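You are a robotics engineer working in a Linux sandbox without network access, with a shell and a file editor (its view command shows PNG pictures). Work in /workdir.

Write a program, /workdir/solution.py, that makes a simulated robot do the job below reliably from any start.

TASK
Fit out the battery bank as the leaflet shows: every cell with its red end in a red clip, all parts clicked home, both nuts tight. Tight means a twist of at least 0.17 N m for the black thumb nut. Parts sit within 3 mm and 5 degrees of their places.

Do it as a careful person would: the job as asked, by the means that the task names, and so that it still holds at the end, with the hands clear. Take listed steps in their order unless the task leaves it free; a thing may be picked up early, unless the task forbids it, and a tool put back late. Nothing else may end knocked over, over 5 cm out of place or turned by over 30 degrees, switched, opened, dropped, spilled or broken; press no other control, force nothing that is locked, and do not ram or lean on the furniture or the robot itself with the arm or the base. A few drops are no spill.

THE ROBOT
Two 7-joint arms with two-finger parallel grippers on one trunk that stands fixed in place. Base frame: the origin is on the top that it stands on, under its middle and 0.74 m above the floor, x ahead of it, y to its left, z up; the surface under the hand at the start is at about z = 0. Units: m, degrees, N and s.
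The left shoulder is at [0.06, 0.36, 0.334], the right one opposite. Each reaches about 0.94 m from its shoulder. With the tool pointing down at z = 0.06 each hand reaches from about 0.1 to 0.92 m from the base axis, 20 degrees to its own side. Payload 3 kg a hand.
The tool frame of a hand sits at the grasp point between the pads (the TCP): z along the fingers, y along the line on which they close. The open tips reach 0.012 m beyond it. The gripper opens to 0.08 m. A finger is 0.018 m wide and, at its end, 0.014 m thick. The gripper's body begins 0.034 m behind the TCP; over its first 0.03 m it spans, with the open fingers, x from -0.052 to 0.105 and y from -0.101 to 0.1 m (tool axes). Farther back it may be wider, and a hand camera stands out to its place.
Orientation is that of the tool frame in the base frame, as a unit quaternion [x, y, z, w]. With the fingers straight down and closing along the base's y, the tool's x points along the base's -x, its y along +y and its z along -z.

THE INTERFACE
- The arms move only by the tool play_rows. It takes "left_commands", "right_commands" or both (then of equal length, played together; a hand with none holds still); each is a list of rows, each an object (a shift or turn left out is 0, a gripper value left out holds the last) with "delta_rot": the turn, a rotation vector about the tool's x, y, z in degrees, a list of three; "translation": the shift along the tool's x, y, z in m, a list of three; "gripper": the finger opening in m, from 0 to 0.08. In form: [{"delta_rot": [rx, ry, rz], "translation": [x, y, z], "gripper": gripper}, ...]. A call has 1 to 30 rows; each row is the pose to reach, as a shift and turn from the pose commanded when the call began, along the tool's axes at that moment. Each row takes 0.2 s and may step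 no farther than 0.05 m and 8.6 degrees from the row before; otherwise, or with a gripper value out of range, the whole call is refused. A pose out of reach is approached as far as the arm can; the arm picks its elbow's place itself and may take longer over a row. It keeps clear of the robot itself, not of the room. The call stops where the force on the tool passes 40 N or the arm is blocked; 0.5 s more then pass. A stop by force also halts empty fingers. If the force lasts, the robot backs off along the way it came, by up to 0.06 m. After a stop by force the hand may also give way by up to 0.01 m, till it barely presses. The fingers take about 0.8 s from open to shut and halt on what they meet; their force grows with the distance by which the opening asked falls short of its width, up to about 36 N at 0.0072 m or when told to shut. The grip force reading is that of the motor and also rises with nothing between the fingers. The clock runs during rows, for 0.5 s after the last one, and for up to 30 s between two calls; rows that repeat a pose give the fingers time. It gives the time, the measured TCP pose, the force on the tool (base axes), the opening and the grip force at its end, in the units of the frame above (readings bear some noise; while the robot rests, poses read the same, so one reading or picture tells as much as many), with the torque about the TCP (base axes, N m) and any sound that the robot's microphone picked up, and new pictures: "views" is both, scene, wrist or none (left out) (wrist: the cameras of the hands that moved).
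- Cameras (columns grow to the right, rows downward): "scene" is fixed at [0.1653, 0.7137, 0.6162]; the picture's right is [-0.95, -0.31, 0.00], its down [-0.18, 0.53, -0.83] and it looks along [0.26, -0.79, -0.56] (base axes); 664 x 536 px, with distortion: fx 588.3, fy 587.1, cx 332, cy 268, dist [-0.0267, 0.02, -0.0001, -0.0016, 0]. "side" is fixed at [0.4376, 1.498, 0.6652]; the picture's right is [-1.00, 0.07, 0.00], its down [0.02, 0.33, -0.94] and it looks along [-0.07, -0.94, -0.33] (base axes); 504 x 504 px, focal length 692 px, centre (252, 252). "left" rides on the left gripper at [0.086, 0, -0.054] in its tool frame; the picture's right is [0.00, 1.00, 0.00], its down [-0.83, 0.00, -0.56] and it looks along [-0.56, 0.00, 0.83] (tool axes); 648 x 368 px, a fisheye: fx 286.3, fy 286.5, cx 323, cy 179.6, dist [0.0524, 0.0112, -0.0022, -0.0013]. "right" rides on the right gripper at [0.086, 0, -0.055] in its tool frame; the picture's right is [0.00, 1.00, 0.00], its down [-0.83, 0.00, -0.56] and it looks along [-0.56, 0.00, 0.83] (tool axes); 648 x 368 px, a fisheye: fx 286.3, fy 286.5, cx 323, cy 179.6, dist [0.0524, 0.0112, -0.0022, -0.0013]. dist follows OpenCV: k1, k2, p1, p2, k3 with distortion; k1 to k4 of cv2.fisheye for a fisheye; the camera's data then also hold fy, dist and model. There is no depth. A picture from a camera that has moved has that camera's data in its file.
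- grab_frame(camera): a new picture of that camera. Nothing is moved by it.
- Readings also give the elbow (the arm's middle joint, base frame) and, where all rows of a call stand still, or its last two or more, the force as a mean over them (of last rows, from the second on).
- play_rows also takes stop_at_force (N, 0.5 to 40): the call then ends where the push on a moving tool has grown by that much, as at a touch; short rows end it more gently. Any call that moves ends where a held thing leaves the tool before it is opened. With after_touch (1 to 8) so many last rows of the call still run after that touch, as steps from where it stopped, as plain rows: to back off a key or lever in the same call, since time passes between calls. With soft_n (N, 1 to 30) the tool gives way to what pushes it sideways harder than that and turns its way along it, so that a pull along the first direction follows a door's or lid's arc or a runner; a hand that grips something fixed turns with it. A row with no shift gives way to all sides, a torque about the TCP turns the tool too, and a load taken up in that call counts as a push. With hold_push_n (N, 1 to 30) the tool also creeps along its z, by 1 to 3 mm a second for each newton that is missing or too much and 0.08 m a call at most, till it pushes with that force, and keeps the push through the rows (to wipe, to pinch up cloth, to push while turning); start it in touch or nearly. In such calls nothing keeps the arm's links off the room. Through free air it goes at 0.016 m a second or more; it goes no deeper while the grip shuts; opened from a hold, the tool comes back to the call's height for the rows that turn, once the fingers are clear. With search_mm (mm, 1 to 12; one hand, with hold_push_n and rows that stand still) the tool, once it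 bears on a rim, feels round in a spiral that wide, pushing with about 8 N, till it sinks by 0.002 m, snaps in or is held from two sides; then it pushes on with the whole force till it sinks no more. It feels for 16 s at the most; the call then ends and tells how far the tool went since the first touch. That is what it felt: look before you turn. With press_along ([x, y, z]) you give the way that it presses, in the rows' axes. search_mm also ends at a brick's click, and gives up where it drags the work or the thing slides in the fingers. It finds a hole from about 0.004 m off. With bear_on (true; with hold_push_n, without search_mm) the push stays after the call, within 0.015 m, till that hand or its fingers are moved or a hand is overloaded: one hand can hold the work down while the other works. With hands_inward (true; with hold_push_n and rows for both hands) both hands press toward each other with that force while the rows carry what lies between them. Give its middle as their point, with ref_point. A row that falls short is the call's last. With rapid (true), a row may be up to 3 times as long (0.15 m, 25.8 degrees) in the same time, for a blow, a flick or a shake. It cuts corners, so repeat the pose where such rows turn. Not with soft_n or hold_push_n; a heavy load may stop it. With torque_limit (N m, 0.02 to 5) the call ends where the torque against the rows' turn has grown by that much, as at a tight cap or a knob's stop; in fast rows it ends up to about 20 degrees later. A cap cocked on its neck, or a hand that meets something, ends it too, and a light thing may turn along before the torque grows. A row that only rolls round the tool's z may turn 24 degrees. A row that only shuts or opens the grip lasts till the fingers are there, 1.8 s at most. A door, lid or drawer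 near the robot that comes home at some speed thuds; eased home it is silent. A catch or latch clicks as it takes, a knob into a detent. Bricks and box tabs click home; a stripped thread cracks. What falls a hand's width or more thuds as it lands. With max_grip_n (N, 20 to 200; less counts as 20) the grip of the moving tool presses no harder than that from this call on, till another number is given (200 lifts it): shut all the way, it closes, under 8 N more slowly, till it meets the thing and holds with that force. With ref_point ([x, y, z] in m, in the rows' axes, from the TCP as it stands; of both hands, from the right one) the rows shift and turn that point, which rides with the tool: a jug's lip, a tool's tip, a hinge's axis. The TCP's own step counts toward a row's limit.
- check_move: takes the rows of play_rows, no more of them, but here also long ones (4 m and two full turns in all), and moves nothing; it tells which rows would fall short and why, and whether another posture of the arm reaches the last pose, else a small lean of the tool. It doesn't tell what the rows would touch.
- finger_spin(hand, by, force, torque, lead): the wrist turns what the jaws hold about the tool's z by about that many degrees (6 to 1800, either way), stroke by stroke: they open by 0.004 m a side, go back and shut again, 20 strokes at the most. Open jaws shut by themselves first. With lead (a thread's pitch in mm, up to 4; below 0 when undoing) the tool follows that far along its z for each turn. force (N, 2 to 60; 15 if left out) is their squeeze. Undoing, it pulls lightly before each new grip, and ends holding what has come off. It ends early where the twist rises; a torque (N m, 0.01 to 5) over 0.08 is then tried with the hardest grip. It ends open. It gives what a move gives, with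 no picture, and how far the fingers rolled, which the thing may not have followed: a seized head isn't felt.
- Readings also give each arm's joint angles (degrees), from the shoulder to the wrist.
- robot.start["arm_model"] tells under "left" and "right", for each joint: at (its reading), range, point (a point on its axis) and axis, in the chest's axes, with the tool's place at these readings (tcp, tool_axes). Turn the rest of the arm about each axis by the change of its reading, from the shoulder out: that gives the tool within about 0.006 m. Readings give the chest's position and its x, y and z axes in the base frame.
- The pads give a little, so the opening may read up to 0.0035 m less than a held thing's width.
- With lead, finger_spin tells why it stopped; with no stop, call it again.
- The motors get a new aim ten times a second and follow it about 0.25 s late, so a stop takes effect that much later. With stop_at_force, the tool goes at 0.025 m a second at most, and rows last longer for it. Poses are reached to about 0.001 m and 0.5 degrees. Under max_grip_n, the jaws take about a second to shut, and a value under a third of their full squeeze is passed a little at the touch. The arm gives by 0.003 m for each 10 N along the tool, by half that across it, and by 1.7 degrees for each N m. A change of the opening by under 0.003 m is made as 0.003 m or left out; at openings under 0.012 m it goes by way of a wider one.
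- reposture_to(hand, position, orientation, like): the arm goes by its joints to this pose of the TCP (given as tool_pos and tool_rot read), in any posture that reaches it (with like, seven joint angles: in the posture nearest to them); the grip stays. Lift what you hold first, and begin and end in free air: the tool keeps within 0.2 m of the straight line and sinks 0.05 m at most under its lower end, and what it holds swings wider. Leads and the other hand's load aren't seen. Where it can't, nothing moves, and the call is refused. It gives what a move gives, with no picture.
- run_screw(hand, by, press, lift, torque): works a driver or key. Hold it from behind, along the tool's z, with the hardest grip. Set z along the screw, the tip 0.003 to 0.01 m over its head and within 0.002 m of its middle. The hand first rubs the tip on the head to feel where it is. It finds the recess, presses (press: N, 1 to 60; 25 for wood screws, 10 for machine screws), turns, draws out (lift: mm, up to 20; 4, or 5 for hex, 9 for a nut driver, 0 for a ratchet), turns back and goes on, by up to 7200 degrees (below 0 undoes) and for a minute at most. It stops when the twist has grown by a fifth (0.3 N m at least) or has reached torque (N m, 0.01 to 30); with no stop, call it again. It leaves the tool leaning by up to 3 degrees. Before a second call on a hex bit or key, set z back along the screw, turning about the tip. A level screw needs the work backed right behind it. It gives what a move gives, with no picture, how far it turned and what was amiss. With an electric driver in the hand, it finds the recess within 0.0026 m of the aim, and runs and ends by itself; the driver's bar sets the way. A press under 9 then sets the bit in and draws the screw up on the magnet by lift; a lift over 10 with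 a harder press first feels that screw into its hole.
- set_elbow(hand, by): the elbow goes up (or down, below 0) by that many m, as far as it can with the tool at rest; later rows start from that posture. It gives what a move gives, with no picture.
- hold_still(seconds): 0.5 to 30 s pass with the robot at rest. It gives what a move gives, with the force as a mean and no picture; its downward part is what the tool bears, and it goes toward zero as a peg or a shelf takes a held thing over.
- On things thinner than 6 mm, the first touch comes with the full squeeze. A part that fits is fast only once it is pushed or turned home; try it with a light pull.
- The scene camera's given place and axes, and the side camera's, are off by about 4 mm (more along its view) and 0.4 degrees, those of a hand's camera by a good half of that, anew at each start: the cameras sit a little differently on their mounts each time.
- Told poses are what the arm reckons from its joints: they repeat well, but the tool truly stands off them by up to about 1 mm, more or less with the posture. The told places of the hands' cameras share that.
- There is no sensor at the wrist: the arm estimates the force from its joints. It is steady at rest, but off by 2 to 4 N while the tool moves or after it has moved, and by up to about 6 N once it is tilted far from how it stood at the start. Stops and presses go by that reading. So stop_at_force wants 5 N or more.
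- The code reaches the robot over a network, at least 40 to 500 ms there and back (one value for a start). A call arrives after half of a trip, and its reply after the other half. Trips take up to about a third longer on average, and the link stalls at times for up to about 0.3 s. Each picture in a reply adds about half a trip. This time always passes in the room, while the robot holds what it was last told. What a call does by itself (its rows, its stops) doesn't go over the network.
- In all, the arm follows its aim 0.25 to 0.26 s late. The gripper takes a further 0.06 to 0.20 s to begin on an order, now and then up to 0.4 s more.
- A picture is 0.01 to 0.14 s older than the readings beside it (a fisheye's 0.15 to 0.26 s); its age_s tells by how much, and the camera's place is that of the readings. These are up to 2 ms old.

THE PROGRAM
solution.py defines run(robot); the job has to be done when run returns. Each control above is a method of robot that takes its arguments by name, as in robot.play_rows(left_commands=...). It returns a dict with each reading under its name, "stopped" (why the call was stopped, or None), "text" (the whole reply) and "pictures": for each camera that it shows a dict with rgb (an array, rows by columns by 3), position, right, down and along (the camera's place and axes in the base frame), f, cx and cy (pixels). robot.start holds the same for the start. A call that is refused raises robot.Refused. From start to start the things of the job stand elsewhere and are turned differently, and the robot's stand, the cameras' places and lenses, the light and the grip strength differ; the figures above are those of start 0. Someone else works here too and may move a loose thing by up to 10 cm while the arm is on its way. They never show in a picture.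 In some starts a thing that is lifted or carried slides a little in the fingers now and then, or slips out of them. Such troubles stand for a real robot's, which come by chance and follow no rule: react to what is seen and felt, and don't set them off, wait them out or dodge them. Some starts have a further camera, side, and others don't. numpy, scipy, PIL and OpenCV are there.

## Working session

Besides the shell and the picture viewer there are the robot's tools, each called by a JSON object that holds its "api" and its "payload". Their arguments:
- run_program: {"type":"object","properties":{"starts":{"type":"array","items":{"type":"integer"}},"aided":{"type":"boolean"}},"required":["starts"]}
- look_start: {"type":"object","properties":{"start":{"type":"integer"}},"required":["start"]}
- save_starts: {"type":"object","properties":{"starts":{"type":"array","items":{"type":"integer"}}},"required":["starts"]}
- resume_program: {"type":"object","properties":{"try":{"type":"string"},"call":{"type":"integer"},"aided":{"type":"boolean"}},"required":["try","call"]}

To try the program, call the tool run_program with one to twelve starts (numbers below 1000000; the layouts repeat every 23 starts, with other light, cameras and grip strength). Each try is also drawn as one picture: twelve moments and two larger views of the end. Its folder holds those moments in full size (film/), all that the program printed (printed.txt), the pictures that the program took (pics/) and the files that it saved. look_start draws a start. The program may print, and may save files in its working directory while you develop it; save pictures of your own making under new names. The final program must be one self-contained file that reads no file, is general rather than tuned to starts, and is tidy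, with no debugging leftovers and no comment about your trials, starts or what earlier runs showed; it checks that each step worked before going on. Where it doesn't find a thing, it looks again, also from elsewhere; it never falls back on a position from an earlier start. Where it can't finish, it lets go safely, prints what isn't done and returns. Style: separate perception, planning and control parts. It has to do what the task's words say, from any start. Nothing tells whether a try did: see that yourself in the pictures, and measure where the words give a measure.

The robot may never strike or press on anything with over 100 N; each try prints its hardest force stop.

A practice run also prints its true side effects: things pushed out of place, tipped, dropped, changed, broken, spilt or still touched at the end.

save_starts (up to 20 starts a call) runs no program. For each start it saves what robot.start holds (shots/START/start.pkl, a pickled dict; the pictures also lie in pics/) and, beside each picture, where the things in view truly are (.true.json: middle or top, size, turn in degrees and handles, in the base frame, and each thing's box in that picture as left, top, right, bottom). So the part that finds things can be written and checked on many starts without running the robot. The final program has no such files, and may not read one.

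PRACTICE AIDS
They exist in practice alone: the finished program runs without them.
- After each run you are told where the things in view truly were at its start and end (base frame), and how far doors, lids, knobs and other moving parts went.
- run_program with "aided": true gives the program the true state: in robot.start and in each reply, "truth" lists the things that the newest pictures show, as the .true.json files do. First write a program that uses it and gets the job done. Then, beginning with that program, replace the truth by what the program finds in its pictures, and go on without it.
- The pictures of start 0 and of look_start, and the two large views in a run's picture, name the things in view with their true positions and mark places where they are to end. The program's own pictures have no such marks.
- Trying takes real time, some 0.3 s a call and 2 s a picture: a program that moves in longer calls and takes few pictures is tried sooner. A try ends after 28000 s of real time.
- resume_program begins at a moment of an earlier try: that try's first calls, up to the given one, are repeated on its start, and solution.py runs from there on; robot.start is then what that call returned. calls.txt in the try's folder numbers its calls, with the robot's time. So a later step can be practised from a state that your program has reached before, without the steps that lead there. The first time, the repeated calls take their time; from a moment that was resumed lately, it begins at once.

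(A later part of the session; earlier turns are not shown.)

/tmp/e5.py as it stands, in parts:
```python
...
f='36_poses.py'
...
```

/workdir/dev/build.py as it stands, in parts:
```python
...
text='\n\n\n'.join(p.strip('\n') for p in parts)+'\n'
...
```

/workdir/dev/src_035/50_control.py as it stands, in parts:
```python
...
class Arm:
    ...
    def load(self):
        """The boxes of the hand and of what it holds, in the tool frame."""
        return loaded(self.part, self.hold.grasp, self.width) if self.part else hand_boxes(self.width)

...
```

{"api": "run_program", "payload": {"starts": [285,312,337,362]}}

```text
start 285: the program ran to its end; ended at 1863 s after 879 calls; force stops 0; side effects: none; picture: runs/036_start285/film.png
truly, at the start (base frame, m): cell cover middle [0.485, -0.489, 0.011], turned -89.0 degrees; yellow fuse middle [0.426, -0.673, 0.005], turned 99.0 degrees; green fuse middle [0.378, -0.883, 0.005], turned -43.0 degrees; orange fuse middle [0.162, -0.449, 0.005], turned -102.0 degrees; blue fuse middle [0.178, -0.657, 0.005], turned 86.0 degrees; black relay middle [0.137, -0.771, 0.014], turned -48.0 degrees; purple relay middle [0.438, -0.874, 0.014], turned -62.0 degrees; volt meter middle [0.435, -0.633, 0.014], turned -4.0 degrees; charging module middle [0.534, -0.737, 0.015], turned 71.0 degrees; isolator link middle [0.243, -0.685, 0.008], turned -176.0 degrees; battery cell middle [0.209, -0.24, 0.015], turned 7.0 degrees; battery cell middle [0.3, -0.255, 0.018], turned 90.0 degrees; battery cell middle [0.34, -0.255, 0.018], turned -90.0 degrees; battery cell middle [0.378, -0.255, 0.018], turned -90.0 degrees; battery cell middle [0.416, -0.255, 0.018], turned 90.0 degrees; battery cell middle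 [0.439, -0.352, 0.01], turned -47.0 degrees
truly, at the end (base frame, m): cell cover middle [0.344, -0.449, 0.059], turned -90.0 degrees; yellow fuse middle [0.257, -0.368, 0.032], turned 90.0 degrees; green fuse middle [0.258, -0.398, 0.032], turned 90.0 degrees; orange fuse middle [0.257, -0.428, 0.032], turned 90.0 degrees; blue fuse middle [0.257, -0.458, 0.032], turned -90.0 degrees; black relay middle [0.375, -0.586, 0.034], turned -90.0 degrees; purple relay middle [0.375, -0.635, 0.034], turned -89.0 degrees; volt meter middle [0.317, -0.61, 0.03], turned -90.0 degrees; charging module middle [0.257, -0.61, 0.031], turned -90.0 degrees; isolator link middle [0.257, -0.512, 0.036], turned 90.0 degrees; battery cell middle [0.379, -0.408, 0.028], turned -90.0 degrees; battery cell middle [0.307, -0.408, 0.029], turned -90.0 degrees; battery cell middle [0.343, -0.488, 0.029], turned -90.0 degrees; battery cell middle [0.379, -0.488, 0.029], turned -89.0 degrees; battery cell middle [0.343, -0.408, 0.029], turned -90.0 degrees; battery cell middle [0.307, -0.488, 0.028], turned -90.0 degrees
Trying again: the right arm has no way to where it is needed.
All parts are in their places and both nuts are tight.

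start 312: the program ran to its end; ended at 2188 s after 839 calls; force stops 0; side effects: none; picture: runs/036_start312/film.png
truly, at the start (base frame, m): cell cover middle [0.493, -0.07, 0.011], turned -90.0 degrees; yellow fuse middle [0.294, -0.484, 0.005], turned 158.0 degrees; green fuse middle [0.423, -0.191, 0.005], turned -92.0 degrees; orange fuse middle [0.2, -0.438, 0.005], turned 25.0 degrees; blue fuse middle [0.552, -0.215, 0.005], turned -83.0 degrees; black relay middle [0.219, -0.504, 0.014], turned -96.0 degrees; purple relay middle [0.392, -0.502, 0.014], turned 29.0 degrees; volt meter middle [0.442, -0.249, 0.013], turned 98.0 degrees; charging module middle [0.187, -0.221, 0.013], turned 76.0 degrees; isolator link middle [0.553, -0.343, 0.008], turned -134.0 degrees; battery cell middle [0.164, 0.133, 0.011], turned 111.0 degrees; battery cell middle [0.3, 0.145, 0.018], turned 90.0 degrees; battery cell middle [0.34, 0.145, 0.018], turned -90.0 degrees; battery cell middle [0.378, 0.145, 0.018], turned -90.0 degrees; battery cell middle [0.471, 0.072, 0.011], turned 5.0 degrees; battery cell middle [0.582, 0.147, 0.011], turned 66.0 degrees
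truly, at the end (base frame, m): cell cover middle [0.344, -0.047, 0.059], turned -90.0 degrees; yellow fuse middle [0.257, 0.032, 0.032], turned -90.0 degrees; green fuse middle [0.257, 0.002, 0.032], turned -90.0 degrees; orange fuse middle [0.257, -0.028, 0.032], turned -90.0 degrees; blue fuse middle [0.257, -0.058, 0.033], turned 90.0 degrees; black relay middle [0.375, -0.185, 0.035], turned -90.0 degrees; purple relay middle [0.375, -0.235, 0.034], turned -89.0 degrees; volt meter middle [0.317, -0.21, 0.03], turned -90.0 degrees; charging module middle [0.257, -0.21, 0.031], turned -90.0 degrees; isolator link middle [0.257, -0.112, 0.036], turned -90.0 degrees; battery cell middle [0.343, -0.008, 0.029], turned -90.0 degrees; battery cell middle [0.307, -0.008, 0.029], turned -90.0 degrees; battery cell middle [0.343, -0.088, 0.029], turned -90.0 degrees; battery cell middle [0.379, -0.088, 0.029], turned -90.0 degrees; battery cell middle [0.307, -0.088, 0.029], turned -90.0 degrees; battery cell middle [0.379, -0.008, 0.029], turned -90.0 degrees
All parts are in their places and both nuts are tight.

start 337: the program ran to its end; ended at 1875 s after 802 calls; force stops 0; side effects: none; picture: runs/036_start337/film.png
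truly, at the start (base frame, m): cell cover middle [0.502, 0.043, 0.011], turned -87.0 degrees; yellow fuse middle [0.131, -0.057, 0.005], turned 170.0 degrees; green fuse middle [0.186, 0.059, 0.005], turned -33.0 degrees; orange fuse middle [0.095, -0.219, 0.005], turned 161.0 degrees; blue fuse middle [0.136, 0.0, 0.005], turned 113.0 degrees; black relay middle [0.206, -0.417, 0.014], turned -25.0 degrees; purple relay middle [0.362, -0.442, 0.014], turned 29.0 degrees; volt meter middle [0.457, -0.374, 0.014], turned 104.0 degrees; charging module middle [0.351, -0.185, 0.02], turned -156.0 degrees; isolator link middle [0.106, -0.142, 0.008], turned -25.0 degrees; battery cell middle [0.099, 0.089, 0.011], turned 85.0 degrees; battery cell middle [0.3, 0.245, 0.018], turned 90.0 degrees; battery cell middle [0.34, 0.245, 0.018], turned -90.0 degrees; battery cell middle [0.378, 0.245, 0.018], turned -90.0 degrees; battery cell middle [0.416, 0.245, 0.018], turned 90.0 degrees; battery cell middle [0.454, 0.245, 0.018], turned -90.0 degrees
truly, at the end (base frame, m): cell cover middle [0.342, 0.052, 0.059], turned -90.0 degrees; yellow fuse middle [0.257, 0.132, 0.032], turned -90.0 degrees; green fuse middle [0.257, 0.102, 0.032], turned -90.0 degrees; orange fuse middle [0.257, 0.072, 0.032], turned 90.0 degrees; blue fuse middle [0.257, 0.042, 0.032], turned -90.0 degrees; black relay middle [0.375, -0.086, 0.034], turned -89.0 degrees; purple relay middle [0.375, -0.135, 0.034], turned -89.0 degrees; volt meter middle [0.317, -0.11, 0.03], turned -90.0 degrees; charging module middle [0.257, -0.11, 0.031], turned -90.0 degrees; isolator link middle [0.257, -0.012, 0.036], turned 90.0 degrees; battery cell middle [0.379, 0.092, 0.029], turned -90.0 degrees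; battery cell middle [0.379, 0.012, 0.029], turned -90.0 degrees; battery cell middle [0.307, 0.012, 0.029], turned -90.0 degrees; battery cell middle [0.343, 0.012, 0.029], turned -90.0 degrees; battery cell middle [0.307, 0.092, 0.029], turned -90.0 degrees; battery cell middle [0.343, 0.092, 0.029], turned -90.0 degrees
Trying again: the right hand got no hold of the green fuse.
Trying again: the left hand got no hold of the green fuse.
All parts are in their places and both nuts are tight.

start 362: the program ran to its end; ended at 1924 s after 921 calls; force stops 5, the hardest at 52 N; side effects: none; picture: runs/036_start362/film.png
truly, at the start (base frame, m): cell cover middle [0.49, -0.465, 0.011], turned -86.0 degrees; yellow fuse middle [0.488, -0.665, 0.005], turned -108.0 degrees; green fuse middle [0.155, -0.811, 0.005], turned -81.0 degrees; orange fuse middle [0.23, -0.898, 0.005], turned 163.0 degrees; blue fuse middle [0.166, -0.641, 0.005], turned -98.0 degrees; black relay middle [0.188, -0.703, 0.014], turned -41.0 degrees; purple relay middle [0.157, -0.474, 0.014], turned 159.0 degrees; volt meter middle [0.523, -0.785, 0.013], turned -141.0 degrees; charging module middle [0.419, -0.685, 0.018], turned -50.0 degrees; isolator link middle [0.383, -0.901, 0.008], turned -84.0 degrees; battery cell middle [0.179, -0.254, 0.011], turned -84.0 degrees; battery cell middle [0.3, -0.255, 0.018], turned 90.0 degrees; battery cell middle [0.34, -0.255, 0.018], turned -90.0 degrees; battery cell middle [0.378, -0.255, 0.018], turned -90.0 degrees; battery cell middle [0.416, -0.255, 0.019], turned 90.0 degrees; battery cell middle [0.573, -0.254, 0.011], turned 91.0 degrees
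truly, at the end (base frame, m): cell cover middle [0.343, -0.448, 0.059], turned 91.0 degrees; yellow fuse middle [0.257, -0.368, 0.032], turned -90.0 degrees; green fuse middle [0.257, -0.398, 0.032], turned -90.0 degrees; orange fuse middle [0.257, -0.428, 0.032], turned -90.0 degrees; blue fuse middle [0.257, -0.458, 0.032], turned -90.0 degrees; black relay middle [0.375, -0.586, 0.034], turned -90.0 degrees; purple relay middle [0.375, -0.636, 0.035], turned -90.0 degrees; volt meter middle [0.317, -0.61, 0.03], turned -90.0 degrees; charging module middle [0.257, -0.61, 0.031], turned -90.0 degrees; isolator link middle [0.257, -0.512, 0.036], turned -90.0 degrees; battery cell middle [0.379, -0.408, 0.029], turned -90.0 degrees; battery cell middle [0.379, -0.488, 0.029], turned -90.0 degrees; battery cell middle [0.307, -0.488, 0.029], turned -90.0 degrees; battery cell middle [0.343, -0.488, 0.029], turned -90.0 degrees; battery cell middle [0.307, -0.408, 0.029], turned -90.0 degrees; battery cell middle [0.343, -0.408, 0.029], turned -90.0 degrees
Trying again: the cover did not find its way in.
Trying again: the cover did not find its way in.
Trying again: the nut is no longer where it was.
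All parts are in their places and both nuts are tight.
```

```bash
cd /workdir; cat > dev/seq.py <<'EOF'
import sys,os
d='runs/'+sys.argv[1]; a,b=int(sys.argv[2]),int(sys.argv[3])
rows=[l.split() for l in open(d+'/calls.txt')]
pics=sorted((f for f in os.listdir(d+'/pics') if f.endswith('png') and not f.startswith('000')),key=lambda f:int(f.split('_')[0]))
t0=0; s=''; k=0
for n,t,_,name,*r in rows:
    n=int(n); t=float(t); c={'reposture_to':'h','play_rows':'p','grab_frame':'G','finger_spin':'S','check_move':'c'}[name]
    if c=='G': tag='['+pics[k][:-4].replace('_left','L').replace('_right','R')+']'; k+=1
    else: tag=c+'%.0f'%(t-t0)
    if a<=n<=b:
        if n%40==1 or n==a: s+='\n%d (%.0f s): '%(n,t)
        s+=tag+' '
    t0=t
print(s)
EOF
python dev/seq.py 036_start362 200 520; grep -n "COVER" src/22_parts.py src/46_grasps.py
```

```text
200 (401 s): p2 
201 (404 s): h3 h3 h2 [240L] p1 h3 [243R] p3 p1 p1 p2 h2 h3 h2 h4 h2 [254R] p2 p3 p1 p2 [259R] [260R] [261R] h2 [264R] [265R] [266R] h2 [268R] [269R] [270R] h3 [272R] p3 h2 [275R] p3 p1 p3 
241 (461 s): h2 h1 h1 h2 h2 h3 [287R] p2 p1 [290R] p2 p1 [293R] p2 p1 p1 h1 [298R] p2 p1 [301R] p2 p1 [304R] p2 p1 p1 h3 h3 p4 p1 p2 h1 [315R] p2 h1 [318R] p3 p1 p2 
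281 (519 s): h1 h3 h2 [326R] h2 [328R] p2 p3 p1 p1 p2 [334R] h3 [336R] p3 h1 [339R] p3 p1 p3 h2 [345R] p2 p2 p1 [349R] p2 p2 p5 p1 p1 p2 p1 h1 p2 p1 p1 p2 S8 p5 
321 (600 s): S8 p4 S8 p4 S8 p4 S8 p4 S8 p4 S8 p4 S8 p4 S8 p4 S9 p4 S8 p4 S8 p4 S8 p4 S8 p4 S8 p4 S15 p1 p1 [401R] h2 [403R] p2 h2 h2 [407R] h2 [409R] 
361 (799 s): h2 [411R] h2 h2 [414R] h2 [416R] h3 h2 [420R] p3 p1 p3 h3 h2 h2 [428R] p2 p2 p1 p2 h3 h4 h2 p1 h1 h2 h2 p2 p1 p1 p2 S8 p4 S8 p4 S9 p4 S9 p4 
401 (912 s): S8 p4 S8 p4 S8 p4 S8 p4 S8 p4 S9 p4 S8 p4 S8 p4 S8 p4 S9 p4 S8 p4 S14 p1 p1 [481L] h2 h2 h4 h3 [487R] h4 [489R] h2 [491R] p7 h2 [494R] p3 p1 
441 (1092 s): p3 h4 h2 [500R] p2 h2 h2 [504L] p3 p1 p1 p2 h3 h4 h2 [512L] h4 [514R] p3 p1 p1 p2 h2 h2 h3 h2 h2 h2 [526R] p2 p3 p1 p2 [531R] h2 h2 [534R] h4 [536R] h2 
481 (1164 s): h2 [539R] p5 h3 h3 [543R] p3 p2 p3 h3 h2 h2 h3 h2 [554R] h2 h2 h1 [558L] p3 p1 p1 p2 h3 h3 h3 [567L] h3 [569R] p3 p1 p1 p2 h1 h3 h2 h2 h2 [579R] p2 
src/22_parts.py:59:COVER = Kind("cover", [block((0, 0, 12.5), (14, 60, 19), rounding=3), block((0, 0, 1.5), (104, 212, 3), "clear")],
src/22_parts.py:87:STEPS = ([(CELL, (x, y, 29)) for x, y in CELL_PLACES] + [(COVER, (0, 0, 48))]
```

View /workdir/runs/036_start362/film.png

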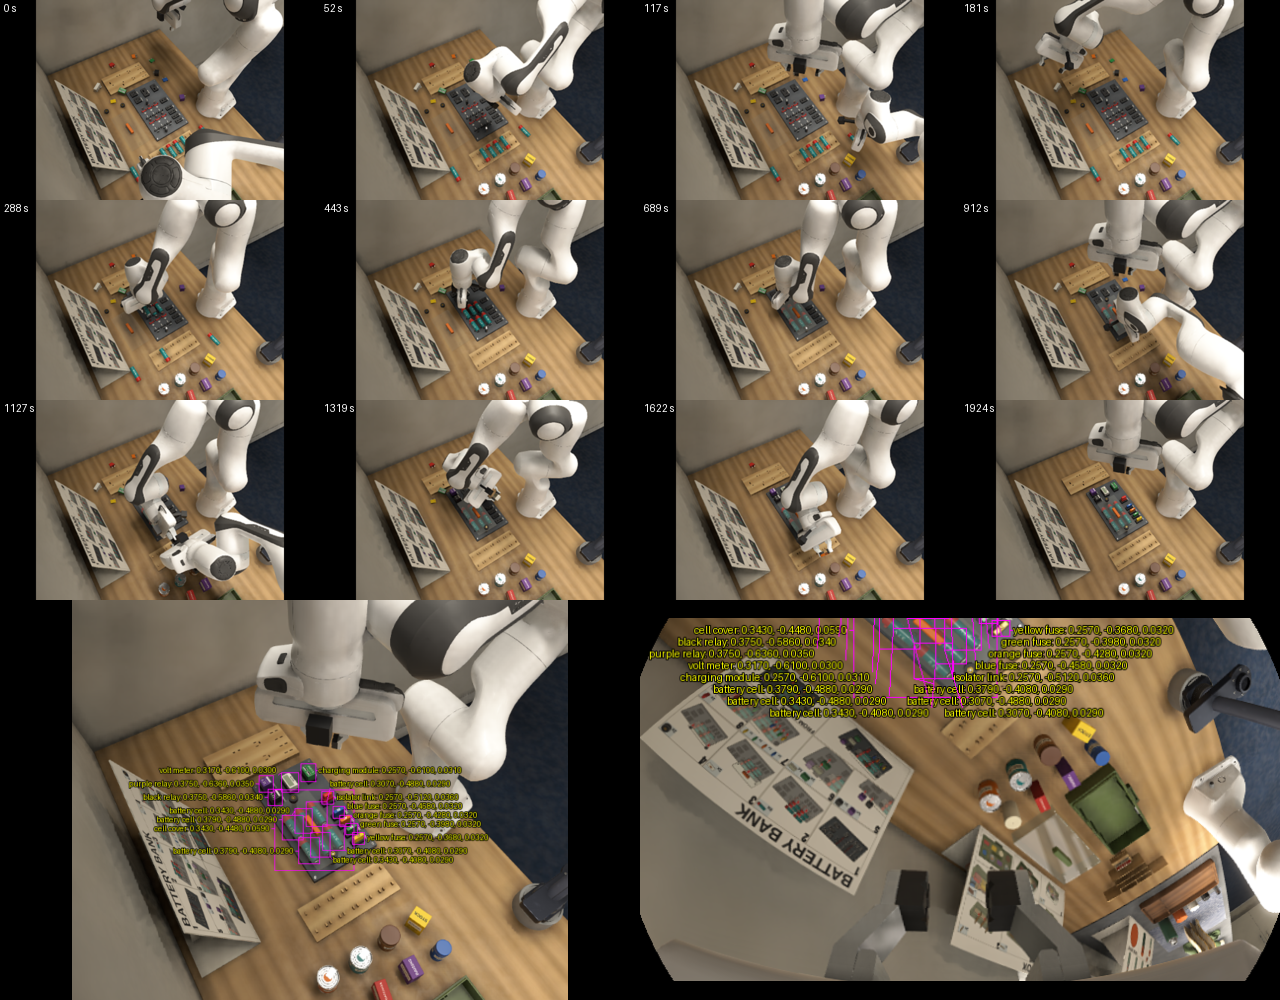

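```bash
cd /workdir; python - <<'EOF'
from PIL import Image, ImageDraw
d='runs/036_start362/pics/'
names=['275_right','287_right','290_right','298_right','304_right','315_right','326_right','328_right']
W=Image.new('RGB',(648*2,368*4))
for k,n in enumerate(names):
    im=Image.open(d+n+'.png').convert('RGB'); ImageDraw.Draw(im).text((5,5),n,fill=(255,255,0)); W.paste(im,(648*(k%2),368*(k//2)))
W.save('view/c362.png')
import json
for n in ['275','287','290','293','298','301','304','315','318','326','328']:
    j=json.load(open(d+n+'_right.json')); print(n,j['position'],j['right'],j['along'])
EOF
sed -n 50,66p src/22_parts.py; grep -n "def fit_held" -A42 src/36_poses.py; cat src/46_grasps.py
```

```text
275 [0.4862, -0.3777, 0.125] [0.9984, 0.0571, 0.0033] [0.0347, -0.5613, -0.8269]
287 [0.3438, -0.3609, 0.1646] [1.0, -0.0023, -0.0017] [-0.0027, -0.5633, -0.8262]
290 [0.3437, -0.3615, 0.1648] [1.0, -0.0024, -0.0029] [-0.0038, -0.5561, -0.8312]
293 [0.3439, -0.3617, 0.1652] [1.0, -0.0027, -0.0017] [-0.0029, -0.5566, -0.8308]
298 [0.3437, -0.362, 0.1652] [1.0, -0.0025, -0.0024] [-0.0034, -0.5587, -0.8294]
301 [0.3439, -0.3616, 0.1649] [1.0, -0.0022, -0.0025] [-0.0033, -0.5589, -0.8293]
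304 [0.3454, -0.3621, 0.1644] [0.9999, -0.0021, -0.0135] [-0.0122, -0.562, -0.8271]
315 [0.0108, -0.7348, 0.1576] [0.9782, 0.0277, 0.2055] [0.1947, -0.464, -0.8642]
318 [0.0475, -0.6951, 0.1253] [1.0, 0.0016, 0.0014] [0.0021, -0.5626, -0.8268]
326 [0.3442, -0.5324, 0.164] [-1.0, -0.003, 0.0013] [-0.0028, 0.5614, -0.8275]
328 [0.3443, -0.5303, 0.1649] [-1.0, -0.0099, 0.0009] [-0.0063, 0.561, -0.8278]
    return Kind(colour + " relay", [block((0, 0, 13), (28, 28, 26), rounding=0.5),
                                    *pins((4, -8, 6.4, 1.4), (4, 8, 6.4, 1.4), (-8, 0, 1.4, 6.4)),
                                    *prints(26, (-8.5, 0, 5.3, 23))],
                colour)


CELL = Kind("cell", [rod((0, 7.75, 0), 21.2, 54, 1, rounding=0.9), rod((0, -27, 0), 21.2, 15.5, 1, rounding=0.9, colour="red")],
            "teal", [(0, (0, 0, 0), (21.2, 66, 2)), (1, (0, 0, 0), (13, 69.5, 13))], turns_about(EY, 24),
            [rod((0, 7.75, 0), 21.2, 54, 1, sides=8), rod((0, -27, 0), 21.2, 15.5, 1, sides=8, colour="red")])
COVER = Kind("cover", [block((0, 0, 12.5), (14, 60, 19), rounding=3), block((0, 0, 1.5), (104, 212, 3), "clear")],
             "orange", [(0, (0, 0, 12.5), (14, 18, 19))], turns_about(EZ, 2), makeshift=[(1, (0, 0, 12.5), (14, 60, 19))])
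NUT = Kind("nut", [rod((0, 0, 10.2), 23.6, 10.4), rod((0, 0, 2.5), 11, 5, tag="hub"),
                   rod((0, 0, 15.4), 9.9, 0.1, tag="print", colour="other")],
           "black", [(0, (0, 0, 10.2), (23.6, 2, 10.4)), (2, (0, 0, 7.7), (11, 11, 15.4))], turns_about(EZ, 12),
           [rod((0, 0, 0), 23.6, 10.4, sides=8)])
METER = Kind("volt meter", [block((0, 0, 9), (26, 48, 18), rounding=0.8), *pins((4, -11, 4, 12), (-4, 11, 4, 4)),
                            *prints(18, (2.9, 0, 14.2, 40.4), colour="white")], "white")
177:def fit_held(kind, view, tool, grasp, random):
178-    """The pose of a part that may have slid and turned between the pads, and the picture's agreement with it."""
179-    spread = COVER_SPREAD if kind is COVER else HELD_SPREAD
180-
181-    def slide(pose):
182-        return untwist(inv(tool) @ pose @ grasp) / spread
183-
184-    def settled(pose):
185-        leeway = np.array([1, 0, 1, 0, 1, 0]) * max(np.linalg.norm(slide(pose)[::2]) / 3 - 1, 0) + 1
186-        pose, (seen,) = refine([view], kind.shape, pose, (5, 4, 3, 2, 1.5, 1.5), lambda other: slide(other) / leeway, slack=0.0002)
187-        colour = colour_fit(view, kind, seen)[0] * (kind.colour in HUES)
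188-        return support([view], kind.shape, seen).sum() + colour / 6 - 2 * np.minimum(slide(pose) ** 2, 9).sum(), pose, seen
189-
190-    best = settled(tool @ inv(grasp))
191-    for count, scale in enumerate((1.2, 1.2, 0.6, 3.5, 3.5, 2.5, 2.5, 1.2, 0.6)):
192-        if count == 3 and agreement(view, kind.shape, best[2]) > 0.55:
193-            break
194-        jolts = random.normal(size=(5, 6)) * spread * scale
195-        best = max([best] + [settled(tool @ twist(jolt) @ inv(tool) @ best[1]) for jolt in jolts], key=lambda fit: fit[0])
196-    return best[1], agreement(view, kind.shape, best[2])
197-
198-
199-def fit_shifted(view, shape, pose, spread):
200-    """The pose of a shape that is turned as thought, but may be shifted by this spread (m, base axes); and the agreement."""
201-    def prior(other):
202-        return np.r_[(other - pose)[:3, 3] / spread, untwist(inv(pose) @ other)[3:] / 0.004]
203-
204-    found, (seen,) = refine([view], shape, pose, (4, 3, 2, 1.5, 1.5), prior, slack=0.0001)
205-    return found, agreement(view, shape, seen)
206-
207-
208-def socket_shift(view, shape, place, hiding):
209-    """How far off its reckoned place a picture shows a socket, past some boxes; nothing if it doesn't show it."""
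210-    view = copy.copy(view)
211-    view.boxes = np.array(hiding + view.hands)
212-    seen, agreed = fit_shifted(view, shape, place, np.array([0.001, 0.001, 0.0005]))
213-    return (seen - place)[:3, 3] * [1, 1, 0] * (agreed > 0.15)
214-
215-
216-def shows_in_place(view, kind, place):
217-    """Whether a picture shows a part in its place."""
218-    pose, (seen,) = refine([view], kind.shape, place, (4, 3, 2, 1.5), near_pose(place, [0.002] * 3 + [0.05] * 3), slack=SLACK)
219-    return (is_in_place(kind, pose, place) and agreement(view, kind.shape, seen) > 0.35
# ======================================================================================
# Planning: grasps
# ======================================================================================

class Grasps:
    """Ways to pinch a part: tool frames in the part's frame, with the width and the weakness of each."""

    # How far the fingertips reach over the faces, and how far beside their middle (mm).
    BITES = (4, 5.5, 7.5, 10, 13, 17)
    ASIDES = (0, -3, 3, -6, 6, -13, 13, -22, 22)

    def __init__(self, frames, widths, costs):
        self.frames, self.widths, self.costs = np.reshape(frames, (-1, 4, 4)), np.array(widths), np.array(costs)

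    def __getitem__(self, chosen):
        return Grasps(self.frames[chosen], self.widths[chosen], self.costs[chosen])

    def turned(self, twins):
        """These grasps on the part turned in each of the ways that leave it the same."""
        return Grasps(twins[:, None] @ self.frames, np.tile(self.widths, len(twins)), np.tile(self.costs, len(twins)))

    @staticmethod
    @functools.cache
    def of(kind):
        rows = []
        for pinch in (*kind.pinches, *kind.makeshift):
            axis, middle, size = pinch
            half, closing = np.array(size) / 2, np.eye(3)[axis]
            makeshift = any(pinch is other for other in kind.makeshift)
            for angle, side, aside in itertools.product(range(0, 360, 15), (1, -1), Grasps.ASIDES):
                ahead = turn(closing, angle)[:3, :3] @ np.roll(closing, 1)
                across = np.cross(closing, ahead)
                if abs(aside) > max(np.abs(across) @ half - 7, 0):
                    continue
                ends = (np.array([-half, half]) - aside * across) / np.where(np.abs(ahead) < 1e-9, 1e-9, ahead)
                enter, leave = ends.min(0).max(), ends.max(0).min()
                for bite in Grasps.BITES:
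                    if enter < leave and bite <= leave - enter + 7:
                        point = middle + aside * across + (enter + bite - FINGER_REACH / MM) * ahead
                        ideal = min(13, leave - enter + 3)
                        cost = abs(aside) / 12 + 0.12 * abs(bite - ideal) + 0.45 * max(min(7, ideal) - bite, 0) + 2 * makeshift
                        rows.append((aimed(point * MM, ahead, side * closing), size[axis] * MM, cost))
        grasps = Grasps(*zip(*rows))
        hands = placed(hand_boxes(grasps.widths + 0.001), grasps.frames)
        grasps = grasps[least_gaps(hands, np.array(kind.shape.boxes(np.eye(4))), 0.001) > 0]
        return grasps.turned(kind.twins[:max(len(kind.twins) // 2, 1)])


def swept(boxes, length):
    """The room that a hand's boxes take while it backs away along its z."""
    boxes = boxes.copy()
    boxes[..., 3, 2] -= length / 2
    boxes[..., 4, 2] += length / 2
    return boxes


def loaded(kind, grasp, width):
    """The boxes of a hand and of the part that it holds, in the tool frame."""
    return np.r_[hand_boxes(width), kind.shape.boxes(inv(grasp))]


def lean_of(tools):
    """The degrees by which tools lean from pointing straight down."""
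    return np.degrees(np.arccos(np.clip(-tools[..., 2, 2], -1, 1)))


def bearing_of(T):
    """A key that is the same for frames that are turned alike."""
    return tuple(np.round(T[:3, 1:3].ravel() * 12 + 0.1).astype(int))
```

View /workdir/view/c362.png

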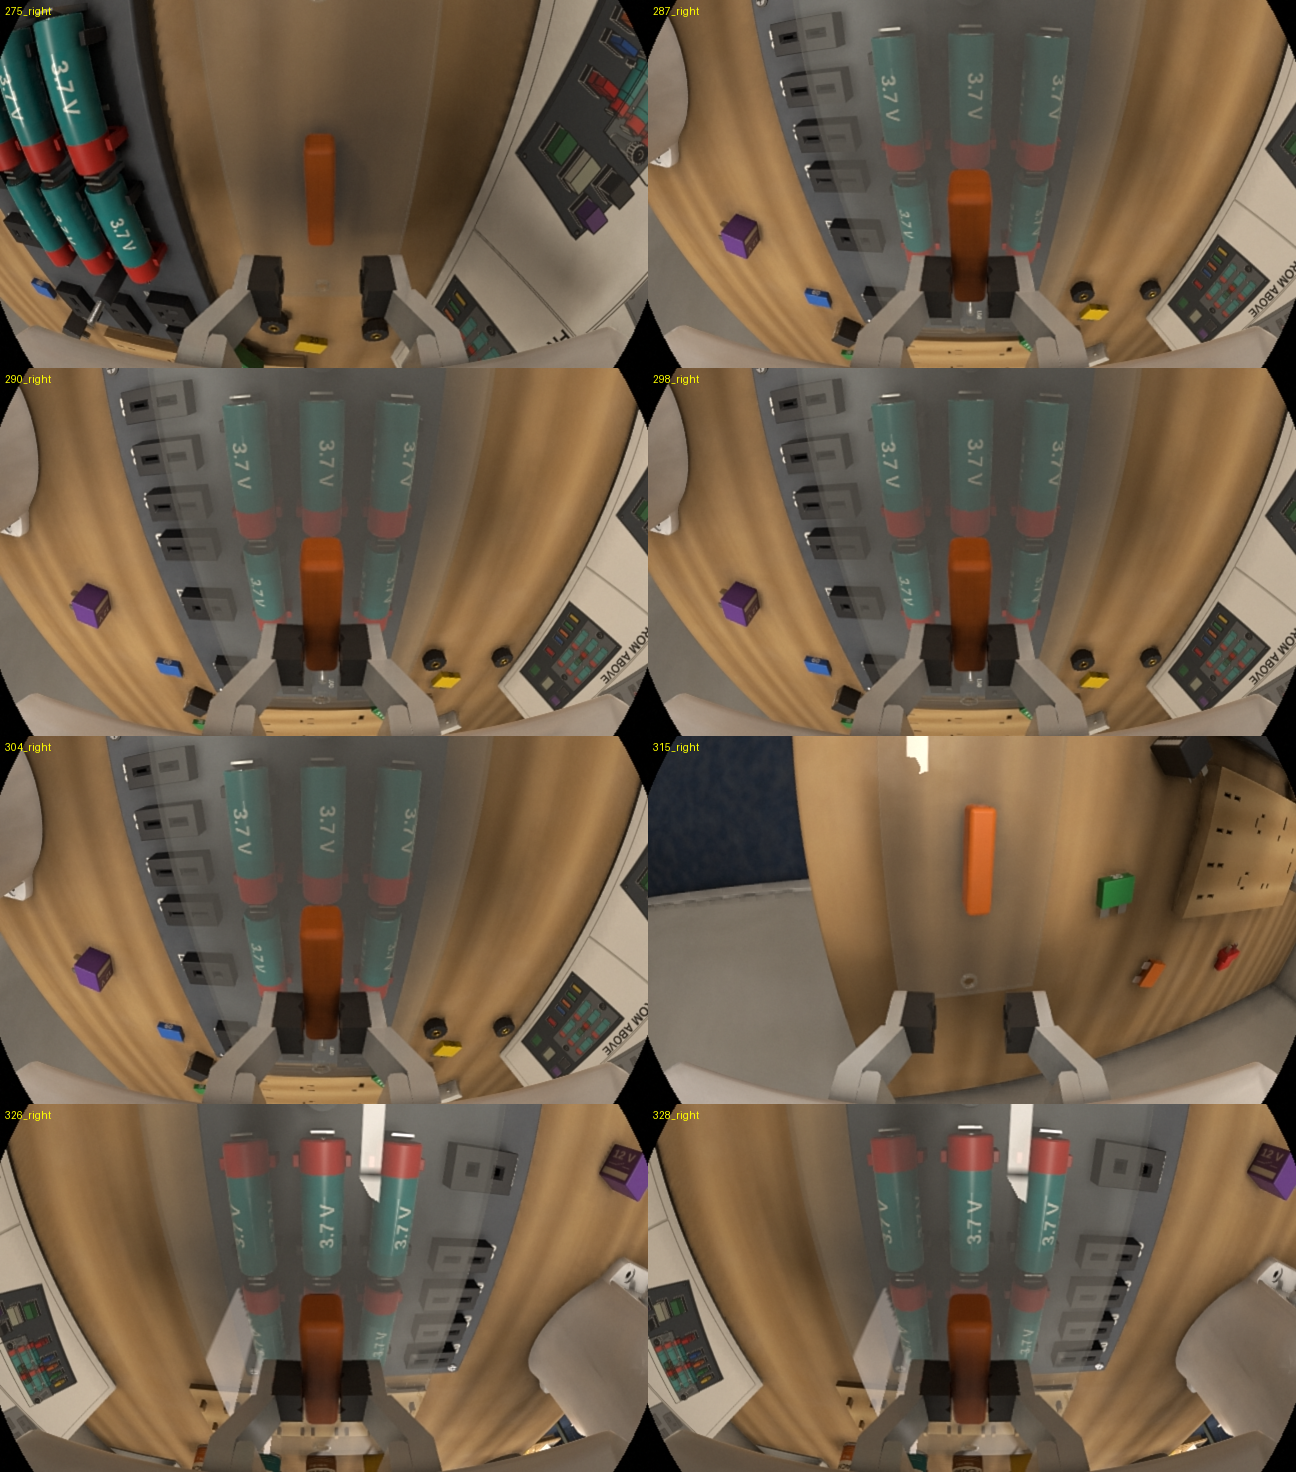

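```bash
cd /workdir; export OMP_NUM_THREADS=1 OPENBLAS_NUM_THREADS=1; grep -n "SPREAD" solution.py; sed -n '/^class View/,/def project/p' solution.py | head -50; grep -n "def refine" -A40 solution.py | head -70; grep -n "def near_pose" -A8 solution.py; grep -h "held cover" runs/02[3-9]_*/log.txt runs/030_*/log.txt | cut -c1-150 | head -60
```

```text
850:HELD_SPREAD = np.array([0.0016, 0.0012, 0.0016, 0.006, 0.06, 0.006])
852:COVER_SPREAD = HELD_SPREAD * [1, 1, 0.3, 1, 0.05, 1]
1018:    spread = COVER_SPREAD if kind is COVER else HELD_SPREAD
class View:
    """A picture with the camera that took it, and the boxes and balls of the known things before it."""

    def __init__(self, picture, hand=None, tool=None):
        self.hand, self.tool = hand, tool
        self.rgb = np.asarray(picture["rgb"], np.float32)
        self.height, self.width = self.rgb.shape[:2]
        self.focal = np.array([picture["f"], picture.get("fy", picture["f"])])
        self.centre = np.array([picture["cx"], picture["cy"]]) - 0.5
        self.fisheye = picture.get("model") == "fisheye"
        self.dist = np.asarray(picture.get("dist", np.zeros(5)), float)
        u, _, v = np.linalg.svd(np.c_[picture["right"], picture["down"], picture["along"]])
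        self.pose = frame(picture["position"], u @ v)
        self.hands, self.balls = [], np.zeros((0, 4))
        self.boxes, self.tones = np.zeros((0, 5, 3)), np.zeros(0, int)
        self.cache = {}

    @property
    def eye(self):
        return self.pose[:3, 3]

    def project(self, points, pose=None):
587:def refine(views, shape, pose, reaches=(4, 3, 2, 1.5, 1.5), prior=None, tags=None, slack=None):
588-    """Moves the shape till its edges lie on those in the pictures.
589-
590-    prior(pose) gives further residuals, in standard deviations. The slack tells how far off its place a
591-    camera may be (m); the shape may then also show a little nearer or farther, and its outline swollen
592-    or shrunk. Returns the pose, and the poses at which the pictures show the shape.
593-    """
594-    nudges = [twist(row) for row in np.eye(6) * 1e-5]
595-    middle, extent = shape.corners.mean(0), np.linalg.norm(np.ptp(shape.corners, axis=0))
596-    sights = [middle - apply(inv(pose), view.eye) for view in views]
597-    spreads = np.concatenate([[0.004] * 3 + [0.2] * 3] + [[slack] * 3 + [0.0008 / extent, 0.25] for _ in views if slack])
598-    errors = np.zeros(len(spreads))
599-    own = [slice(6 + 5 * k, 11 + 5 * k) for k in range(len(views))]
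600-
601-    def as_seen(k):
602-        return pose @ frame(errors[own[k]][:3] + errors[own[k]][3] * sights[k]) if slack else pose
603-
604-    for reach in reaches:
605-        rows, misses, weights = [np.zeros((0, len(errors)))], [np.zeros(0)], [np.zeros(0)]
606-        for k, view in enumerate(views):
607-            seen = as_seen(k)
608-            _, points, pixels, normals, outline = edge_samples(view, shape, seen, tags)
609-            if len(points):
610-                offsets, weight = nearest_edges(view, pixels, normals, reach)
611-                row = np.zeros((len(points), len(errors)))
612-                row[:, :6] = np.stack([((view.project(apply(seen @ nudge, points)) - pixels) * normals).sum(1)
613-                                       for nudge in nudges], 1) / 1e-5
614-                if slack:
615-                    row[:, own[k]] = np.c_[row[:, :3], row[:, :3] @ sights[k], outline]
616-                    offsets = offsets - outline * errors[own[k]][4]
617-                rows.append(row)
618-                misses.append(offsets)
619-                weights.append(weight * np.where(outline, 1.0, 0.5))
620-        rows, misses, weights = np.concatenate(rows), np.concatenate(misses), np.concatenate(weights)
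621-        known = prior(pose) if prior else np.zeros(0)
622-        slopes = np.zeros((len(known), len(errors)))
623-        if prior:
624-            slopes[:, :6] = np.stack([prior(pose @ nudge) - known for nudge in nudges], 1) / 1e-5
625-        step = np.zeros(len(errors))
626-        for _ in range(4):
627-            w = weights / (1 + ((misses - rows @ step) / (0.35 * reach)) ** 2) / (0.5 * reach) ** 2
648:def near_pose(expected, spread):
649-    """A prior: the pose lies within this spread (x, y, z, then turns, in its own axes) of another."""
650-    back = inv(expected)
651-    return lambda pose: untwist(back @ pose) / spread
652-
653-
654-def covered(view, sums, solid, poses, sides=1.0):
655-    """For many poses at once: the sum of an evidence map over the pixels that a convex solid covers.
656-
held cover view 223 [ 1.5  1.7 -2.5  0.   2.5 -0.3] q 0.51 err [1.9 3.  2.2] tilt 2/0 0.8s
held cover view 225 [-0.4  0.  -0.5 -0.   2.3 -0. ] q 0.51 err [1.  2.4 3.4] tilt 3/2 1.0s
held cover view 229 [0.6 0.  0.5 0.  3.  0.1] q 0.55 err [1.7 4.2 2.4] tilt 3/1 0.8s
held cover view 231 [-0.9  0.2  0.1 -0.1  1.5  0.1] q 0.51 err [1.5 3.4 3. ] tilt 1/3 0.9s
held cover view 235 [-0.7 -0.2  0.5 -0.1  3.4 -0.2] q 0.48 err [1.6 2.9 2. ] tilt 3/1 0.8s
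held cover view 241 [-0.2  0.3  0.3  0.1  2.8  0. ] q 0.71 err [1.7 2.  1.5] tilt 3/0 0.4s
held cover view 243 [ 0.  -0.2 -0.1  0.1 -1.   0.1] q 0.77 err [1.4 2.3 2.5] tilt 1/3 0.4s
held cover view 247 [-0.3  0.4  0.8 -0.1  2.8 -0.1] q 0.60 err [1.7 2.1 1.4] tilt 2/1 0.4s
held cover view 252 [-0.8 -0.1 -0.2 -0.1  1.3 -0.2] q 0.74 err [2.  0.7 1.5] tilt 1/0 0.3s
held cover view 481 [-1.9  0.8  1.1 -0.1 -1.9  0. ] q 0.74 err [ 1.5  1.3 -0.1] tilt 2/0 0.4s
held cover view 309 [ 1.2  3.4 -1.7  0.1  4.3  0.3] q 0.63 err [2.6 1.8 1.8] tilt 4/0 0.4s
held cover view 311 [ 1.  -0.6 -0.6  0.   0.7 -0.4] q 0.68 err [1.9 3.  2.5] tilt 1/4 0.4s
held cover view 315 [-0.   0.3  1.1 -0.   4.   0.1] q 0.49 err [2.  2.8 2.5] tilt 4/1 0.8s
held cover view 58 [ 1.2 -0.1 -2.4 -0.   3.  -0.1] q 0.66 err [0.4 3.2 2.3] tilt 3/0 0.4s
held cover view 62 [ 0.8 -0.  -1.1 -0.   1.9  0. ] q 0.59 err [-0.2  4.   3.8] tilt 2/0 0.4s
held cover view 64 [-0.1  0.   0.5  0.   0.9 -0. ] q 0.61 err [0.4 4.3 3.6] tilt 1/2 0.4s
held cover view 68 [-1.   0.  -0.1 -0.   3.9 -0. ] q 0.54 err [0.7 3.8 2.8] tilt 4/0 0.9s
held cover view 74 [1.4 0.  0.3 0.  2.9 0.1] q 0.65 err [-0.4  5.   2.9] tilt 3/1 0.3s
held cover view 76 [ 1.5 -0.  -0.9 -0.   0.1  0. ] q 0.73 err [0.3 6.3 3.1] tilt 0/2 0.3s
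held cover view 80 [-0.9  0.   0.5  0.   2.  -0. ] q 0.68 err [0.1 6.3 2.7] tilt 2/1 0.3s
held cover view 86 [-3.   0.   1.1  0.   3.  -0.1] q 0.56 err [-0.4  3.   2. ] tilt 3/0 0.3s
held cover view 88 [-0.5  0.   0.4  0.   0.1  0. ] q 0.54 err [0.1 1.9 2.3] tilt 0/3 0.8s
held cover view 54 [ 0.7 -0.1 -0.4 -0.1 -3.4 -0. ] q 0.85 err [-0.2  0.3  1. ] tilt 4/0 0.4s
held cover view 51 [ 0.7 -0.1 -0.5 -0.2 -4.3  0.2] q 0.65 err [ 0.3 -0.3  1.2] tilt 5/0 0.4s
held cover view 54 [ 0.3 -0.2 -0.1  0.2 -4.  -0.2] q 0.86 err [ 1.6 -0.7  0.2] tilt 3/1 0.4s
held cover view 229 [ 7.  -0.  -1.4 -0.1  4.4  0. ] q 0.58 err [0.3 1.2 2.2] tilt 4/0 0.5s
held cover view 231 [ 1.  -0.  -0.9  0.   0.9 -0. ] q 0.58 err [-0.1  2.2  3.6] tilt 1/4 0.6s
held cover view 235 [ 0.4  0.1 -0.4  0.1  1.8  0. ] q 0.63 err [0.4 2.5 3.6] tilt 2/3 0.5s
held cover view 238 [ 1.  -0.   0.2  0.   0.1  0. ] q 0.60 err [-0.2  3.   3. ] tilt 0/3 0.5s
held cover view 246 [ 0.3  0.  -0.  -0.   2.4 -0.1] q 0.52 err [0.2 3.7 2.3] tilt 2/0 0.9s
held cover view 250 [-0.1 -0.   0.1 -0.   1.6  0.1] q 0.56 err [0.6 4.3 1.7] tilt 1/1 0.4s
held cover view 211 [ 0.9 -0.1 -0.6 -0.  -3.7 -0.1] q 0.88 err [-1.2  0.1  0.8] tilt 4/0 0.6s
held cover view 215 [-0.   0.  -0.2  0.   2.4 -0. ] q 0.91 err [-1.3 -0.5  1. ] tilt 2/4 0.4s
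held cover view 237 [-1.7  1.2  1.4  0.  -3.4 -0.1] q 0.65 err [ 2.7  0.6 -0.9] tilt 3/0 0.6s
held cover view 241 [ 0.6 -0.3  0.1 -0.  -2.5 -0. ] q 0.66 err [ 3.1  1.1 -0.6] tilt 2/4 0.6s
held cover view 243 [-1.9 -1.9  0.5  0.   5.5  0. ] q 0.70 err [ 4.  -1.  -1.7] tilt 5/6 0.5s
held cover view 245 [-0.2  0.9  0.6 -0.  -2.3 -0. ] q 0.68 err [ 3.4  0.1 -2.4] tilt 2/1 0.5s
held cover view 249 [-0.1 -1.1 -0.1 -0.   0.6  0. ] q 0.64 err [ 4.2 -0.9 -2.4] tilt 1/3 0.4s
held cover view 302 [-1.2 -0.6  0.2 -0.1  0.   0.1] q 0.80 err [ 1.1 -0.6  0.6] tilt 0/0 0.5s
held cover view 163 [-0.8 -0.1  0.2  0.   0.   0.1] q 0.56 err [-0.4 -1.2 -0.5] tilt 0/0 0.5s
held cover view 198 [-0.5 -0.1 -0.  -0.1  0.   0.1] q 0.59 err [-0.9 -1.9 -0.2] tilt 0/0 0.5s
held cover view 252 [ 0.3  0.  -0.5 -0.3  0.   0.2] q 0.93 err [0.6 0.1 1.3] tilt 0/1 0.6s
held cover view 220 [-0.7  0.6  0.7  0.  -0.1  0. ] q 0.70 err [0.3 0.5 0.3] tilt 0/0 0.6s
held cover view 207 [-0.8  0.  -0.3  0.   0.1 -0.1] q 0.64 err [-0.6  1.8  0.1] tilt 0/0 0.5s
held cover view 304 [-0.8 -0.1  0.2 -0.   0.1  0.1] q 0.68 err [ 0.2 -2.1 -0.5] tilt 0/1 0.6s
held cover view 309 [-0.2 -0.1 -0.1 -0.  -0.  -0.2] q 0.74 err [-0.6 -1.5 -0.1] tilt 0/0 0.5s
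held cover view 214 [-0.8  0.1  2.4 -0.  -0.2  0.1] q 0.55 err [ 1.2 -0.6  2.4] tilt 0/1 1.2s
held cover view 283 [-1.3 -0.3  0.1 -0.   0.1  0.7] q 0.57  0.5s
held cover view 207 [-0.8 -0.1  0.2 -0.1  0.   0.1] q 0.67  0.6s
held cover view 231 [-0.2 -0.1  0.  -0.   0.   0.1] q 0.83  0.5s
held cover view 297 [-0.8 -0.   0.1  0.1  0.1  0.4] q 0.70  0.5s
held cover view 275 [ 0.1 -0.1  0.1 -0.   0.1  0.1] q 0.59  0.6s
held cover view 217 [-0.7 -0.1 -0.1 -0.3 -0.   0.2] q 0.83  0.4s
held cover view 201 [-0.2 -0.1 -0.2  0.  -0.   0.1] q 0.71  0.5s
held cover view 221 [-0.3 -0.1 -0.1 -0.   0.   0.2] q 0.60  0.4s
```

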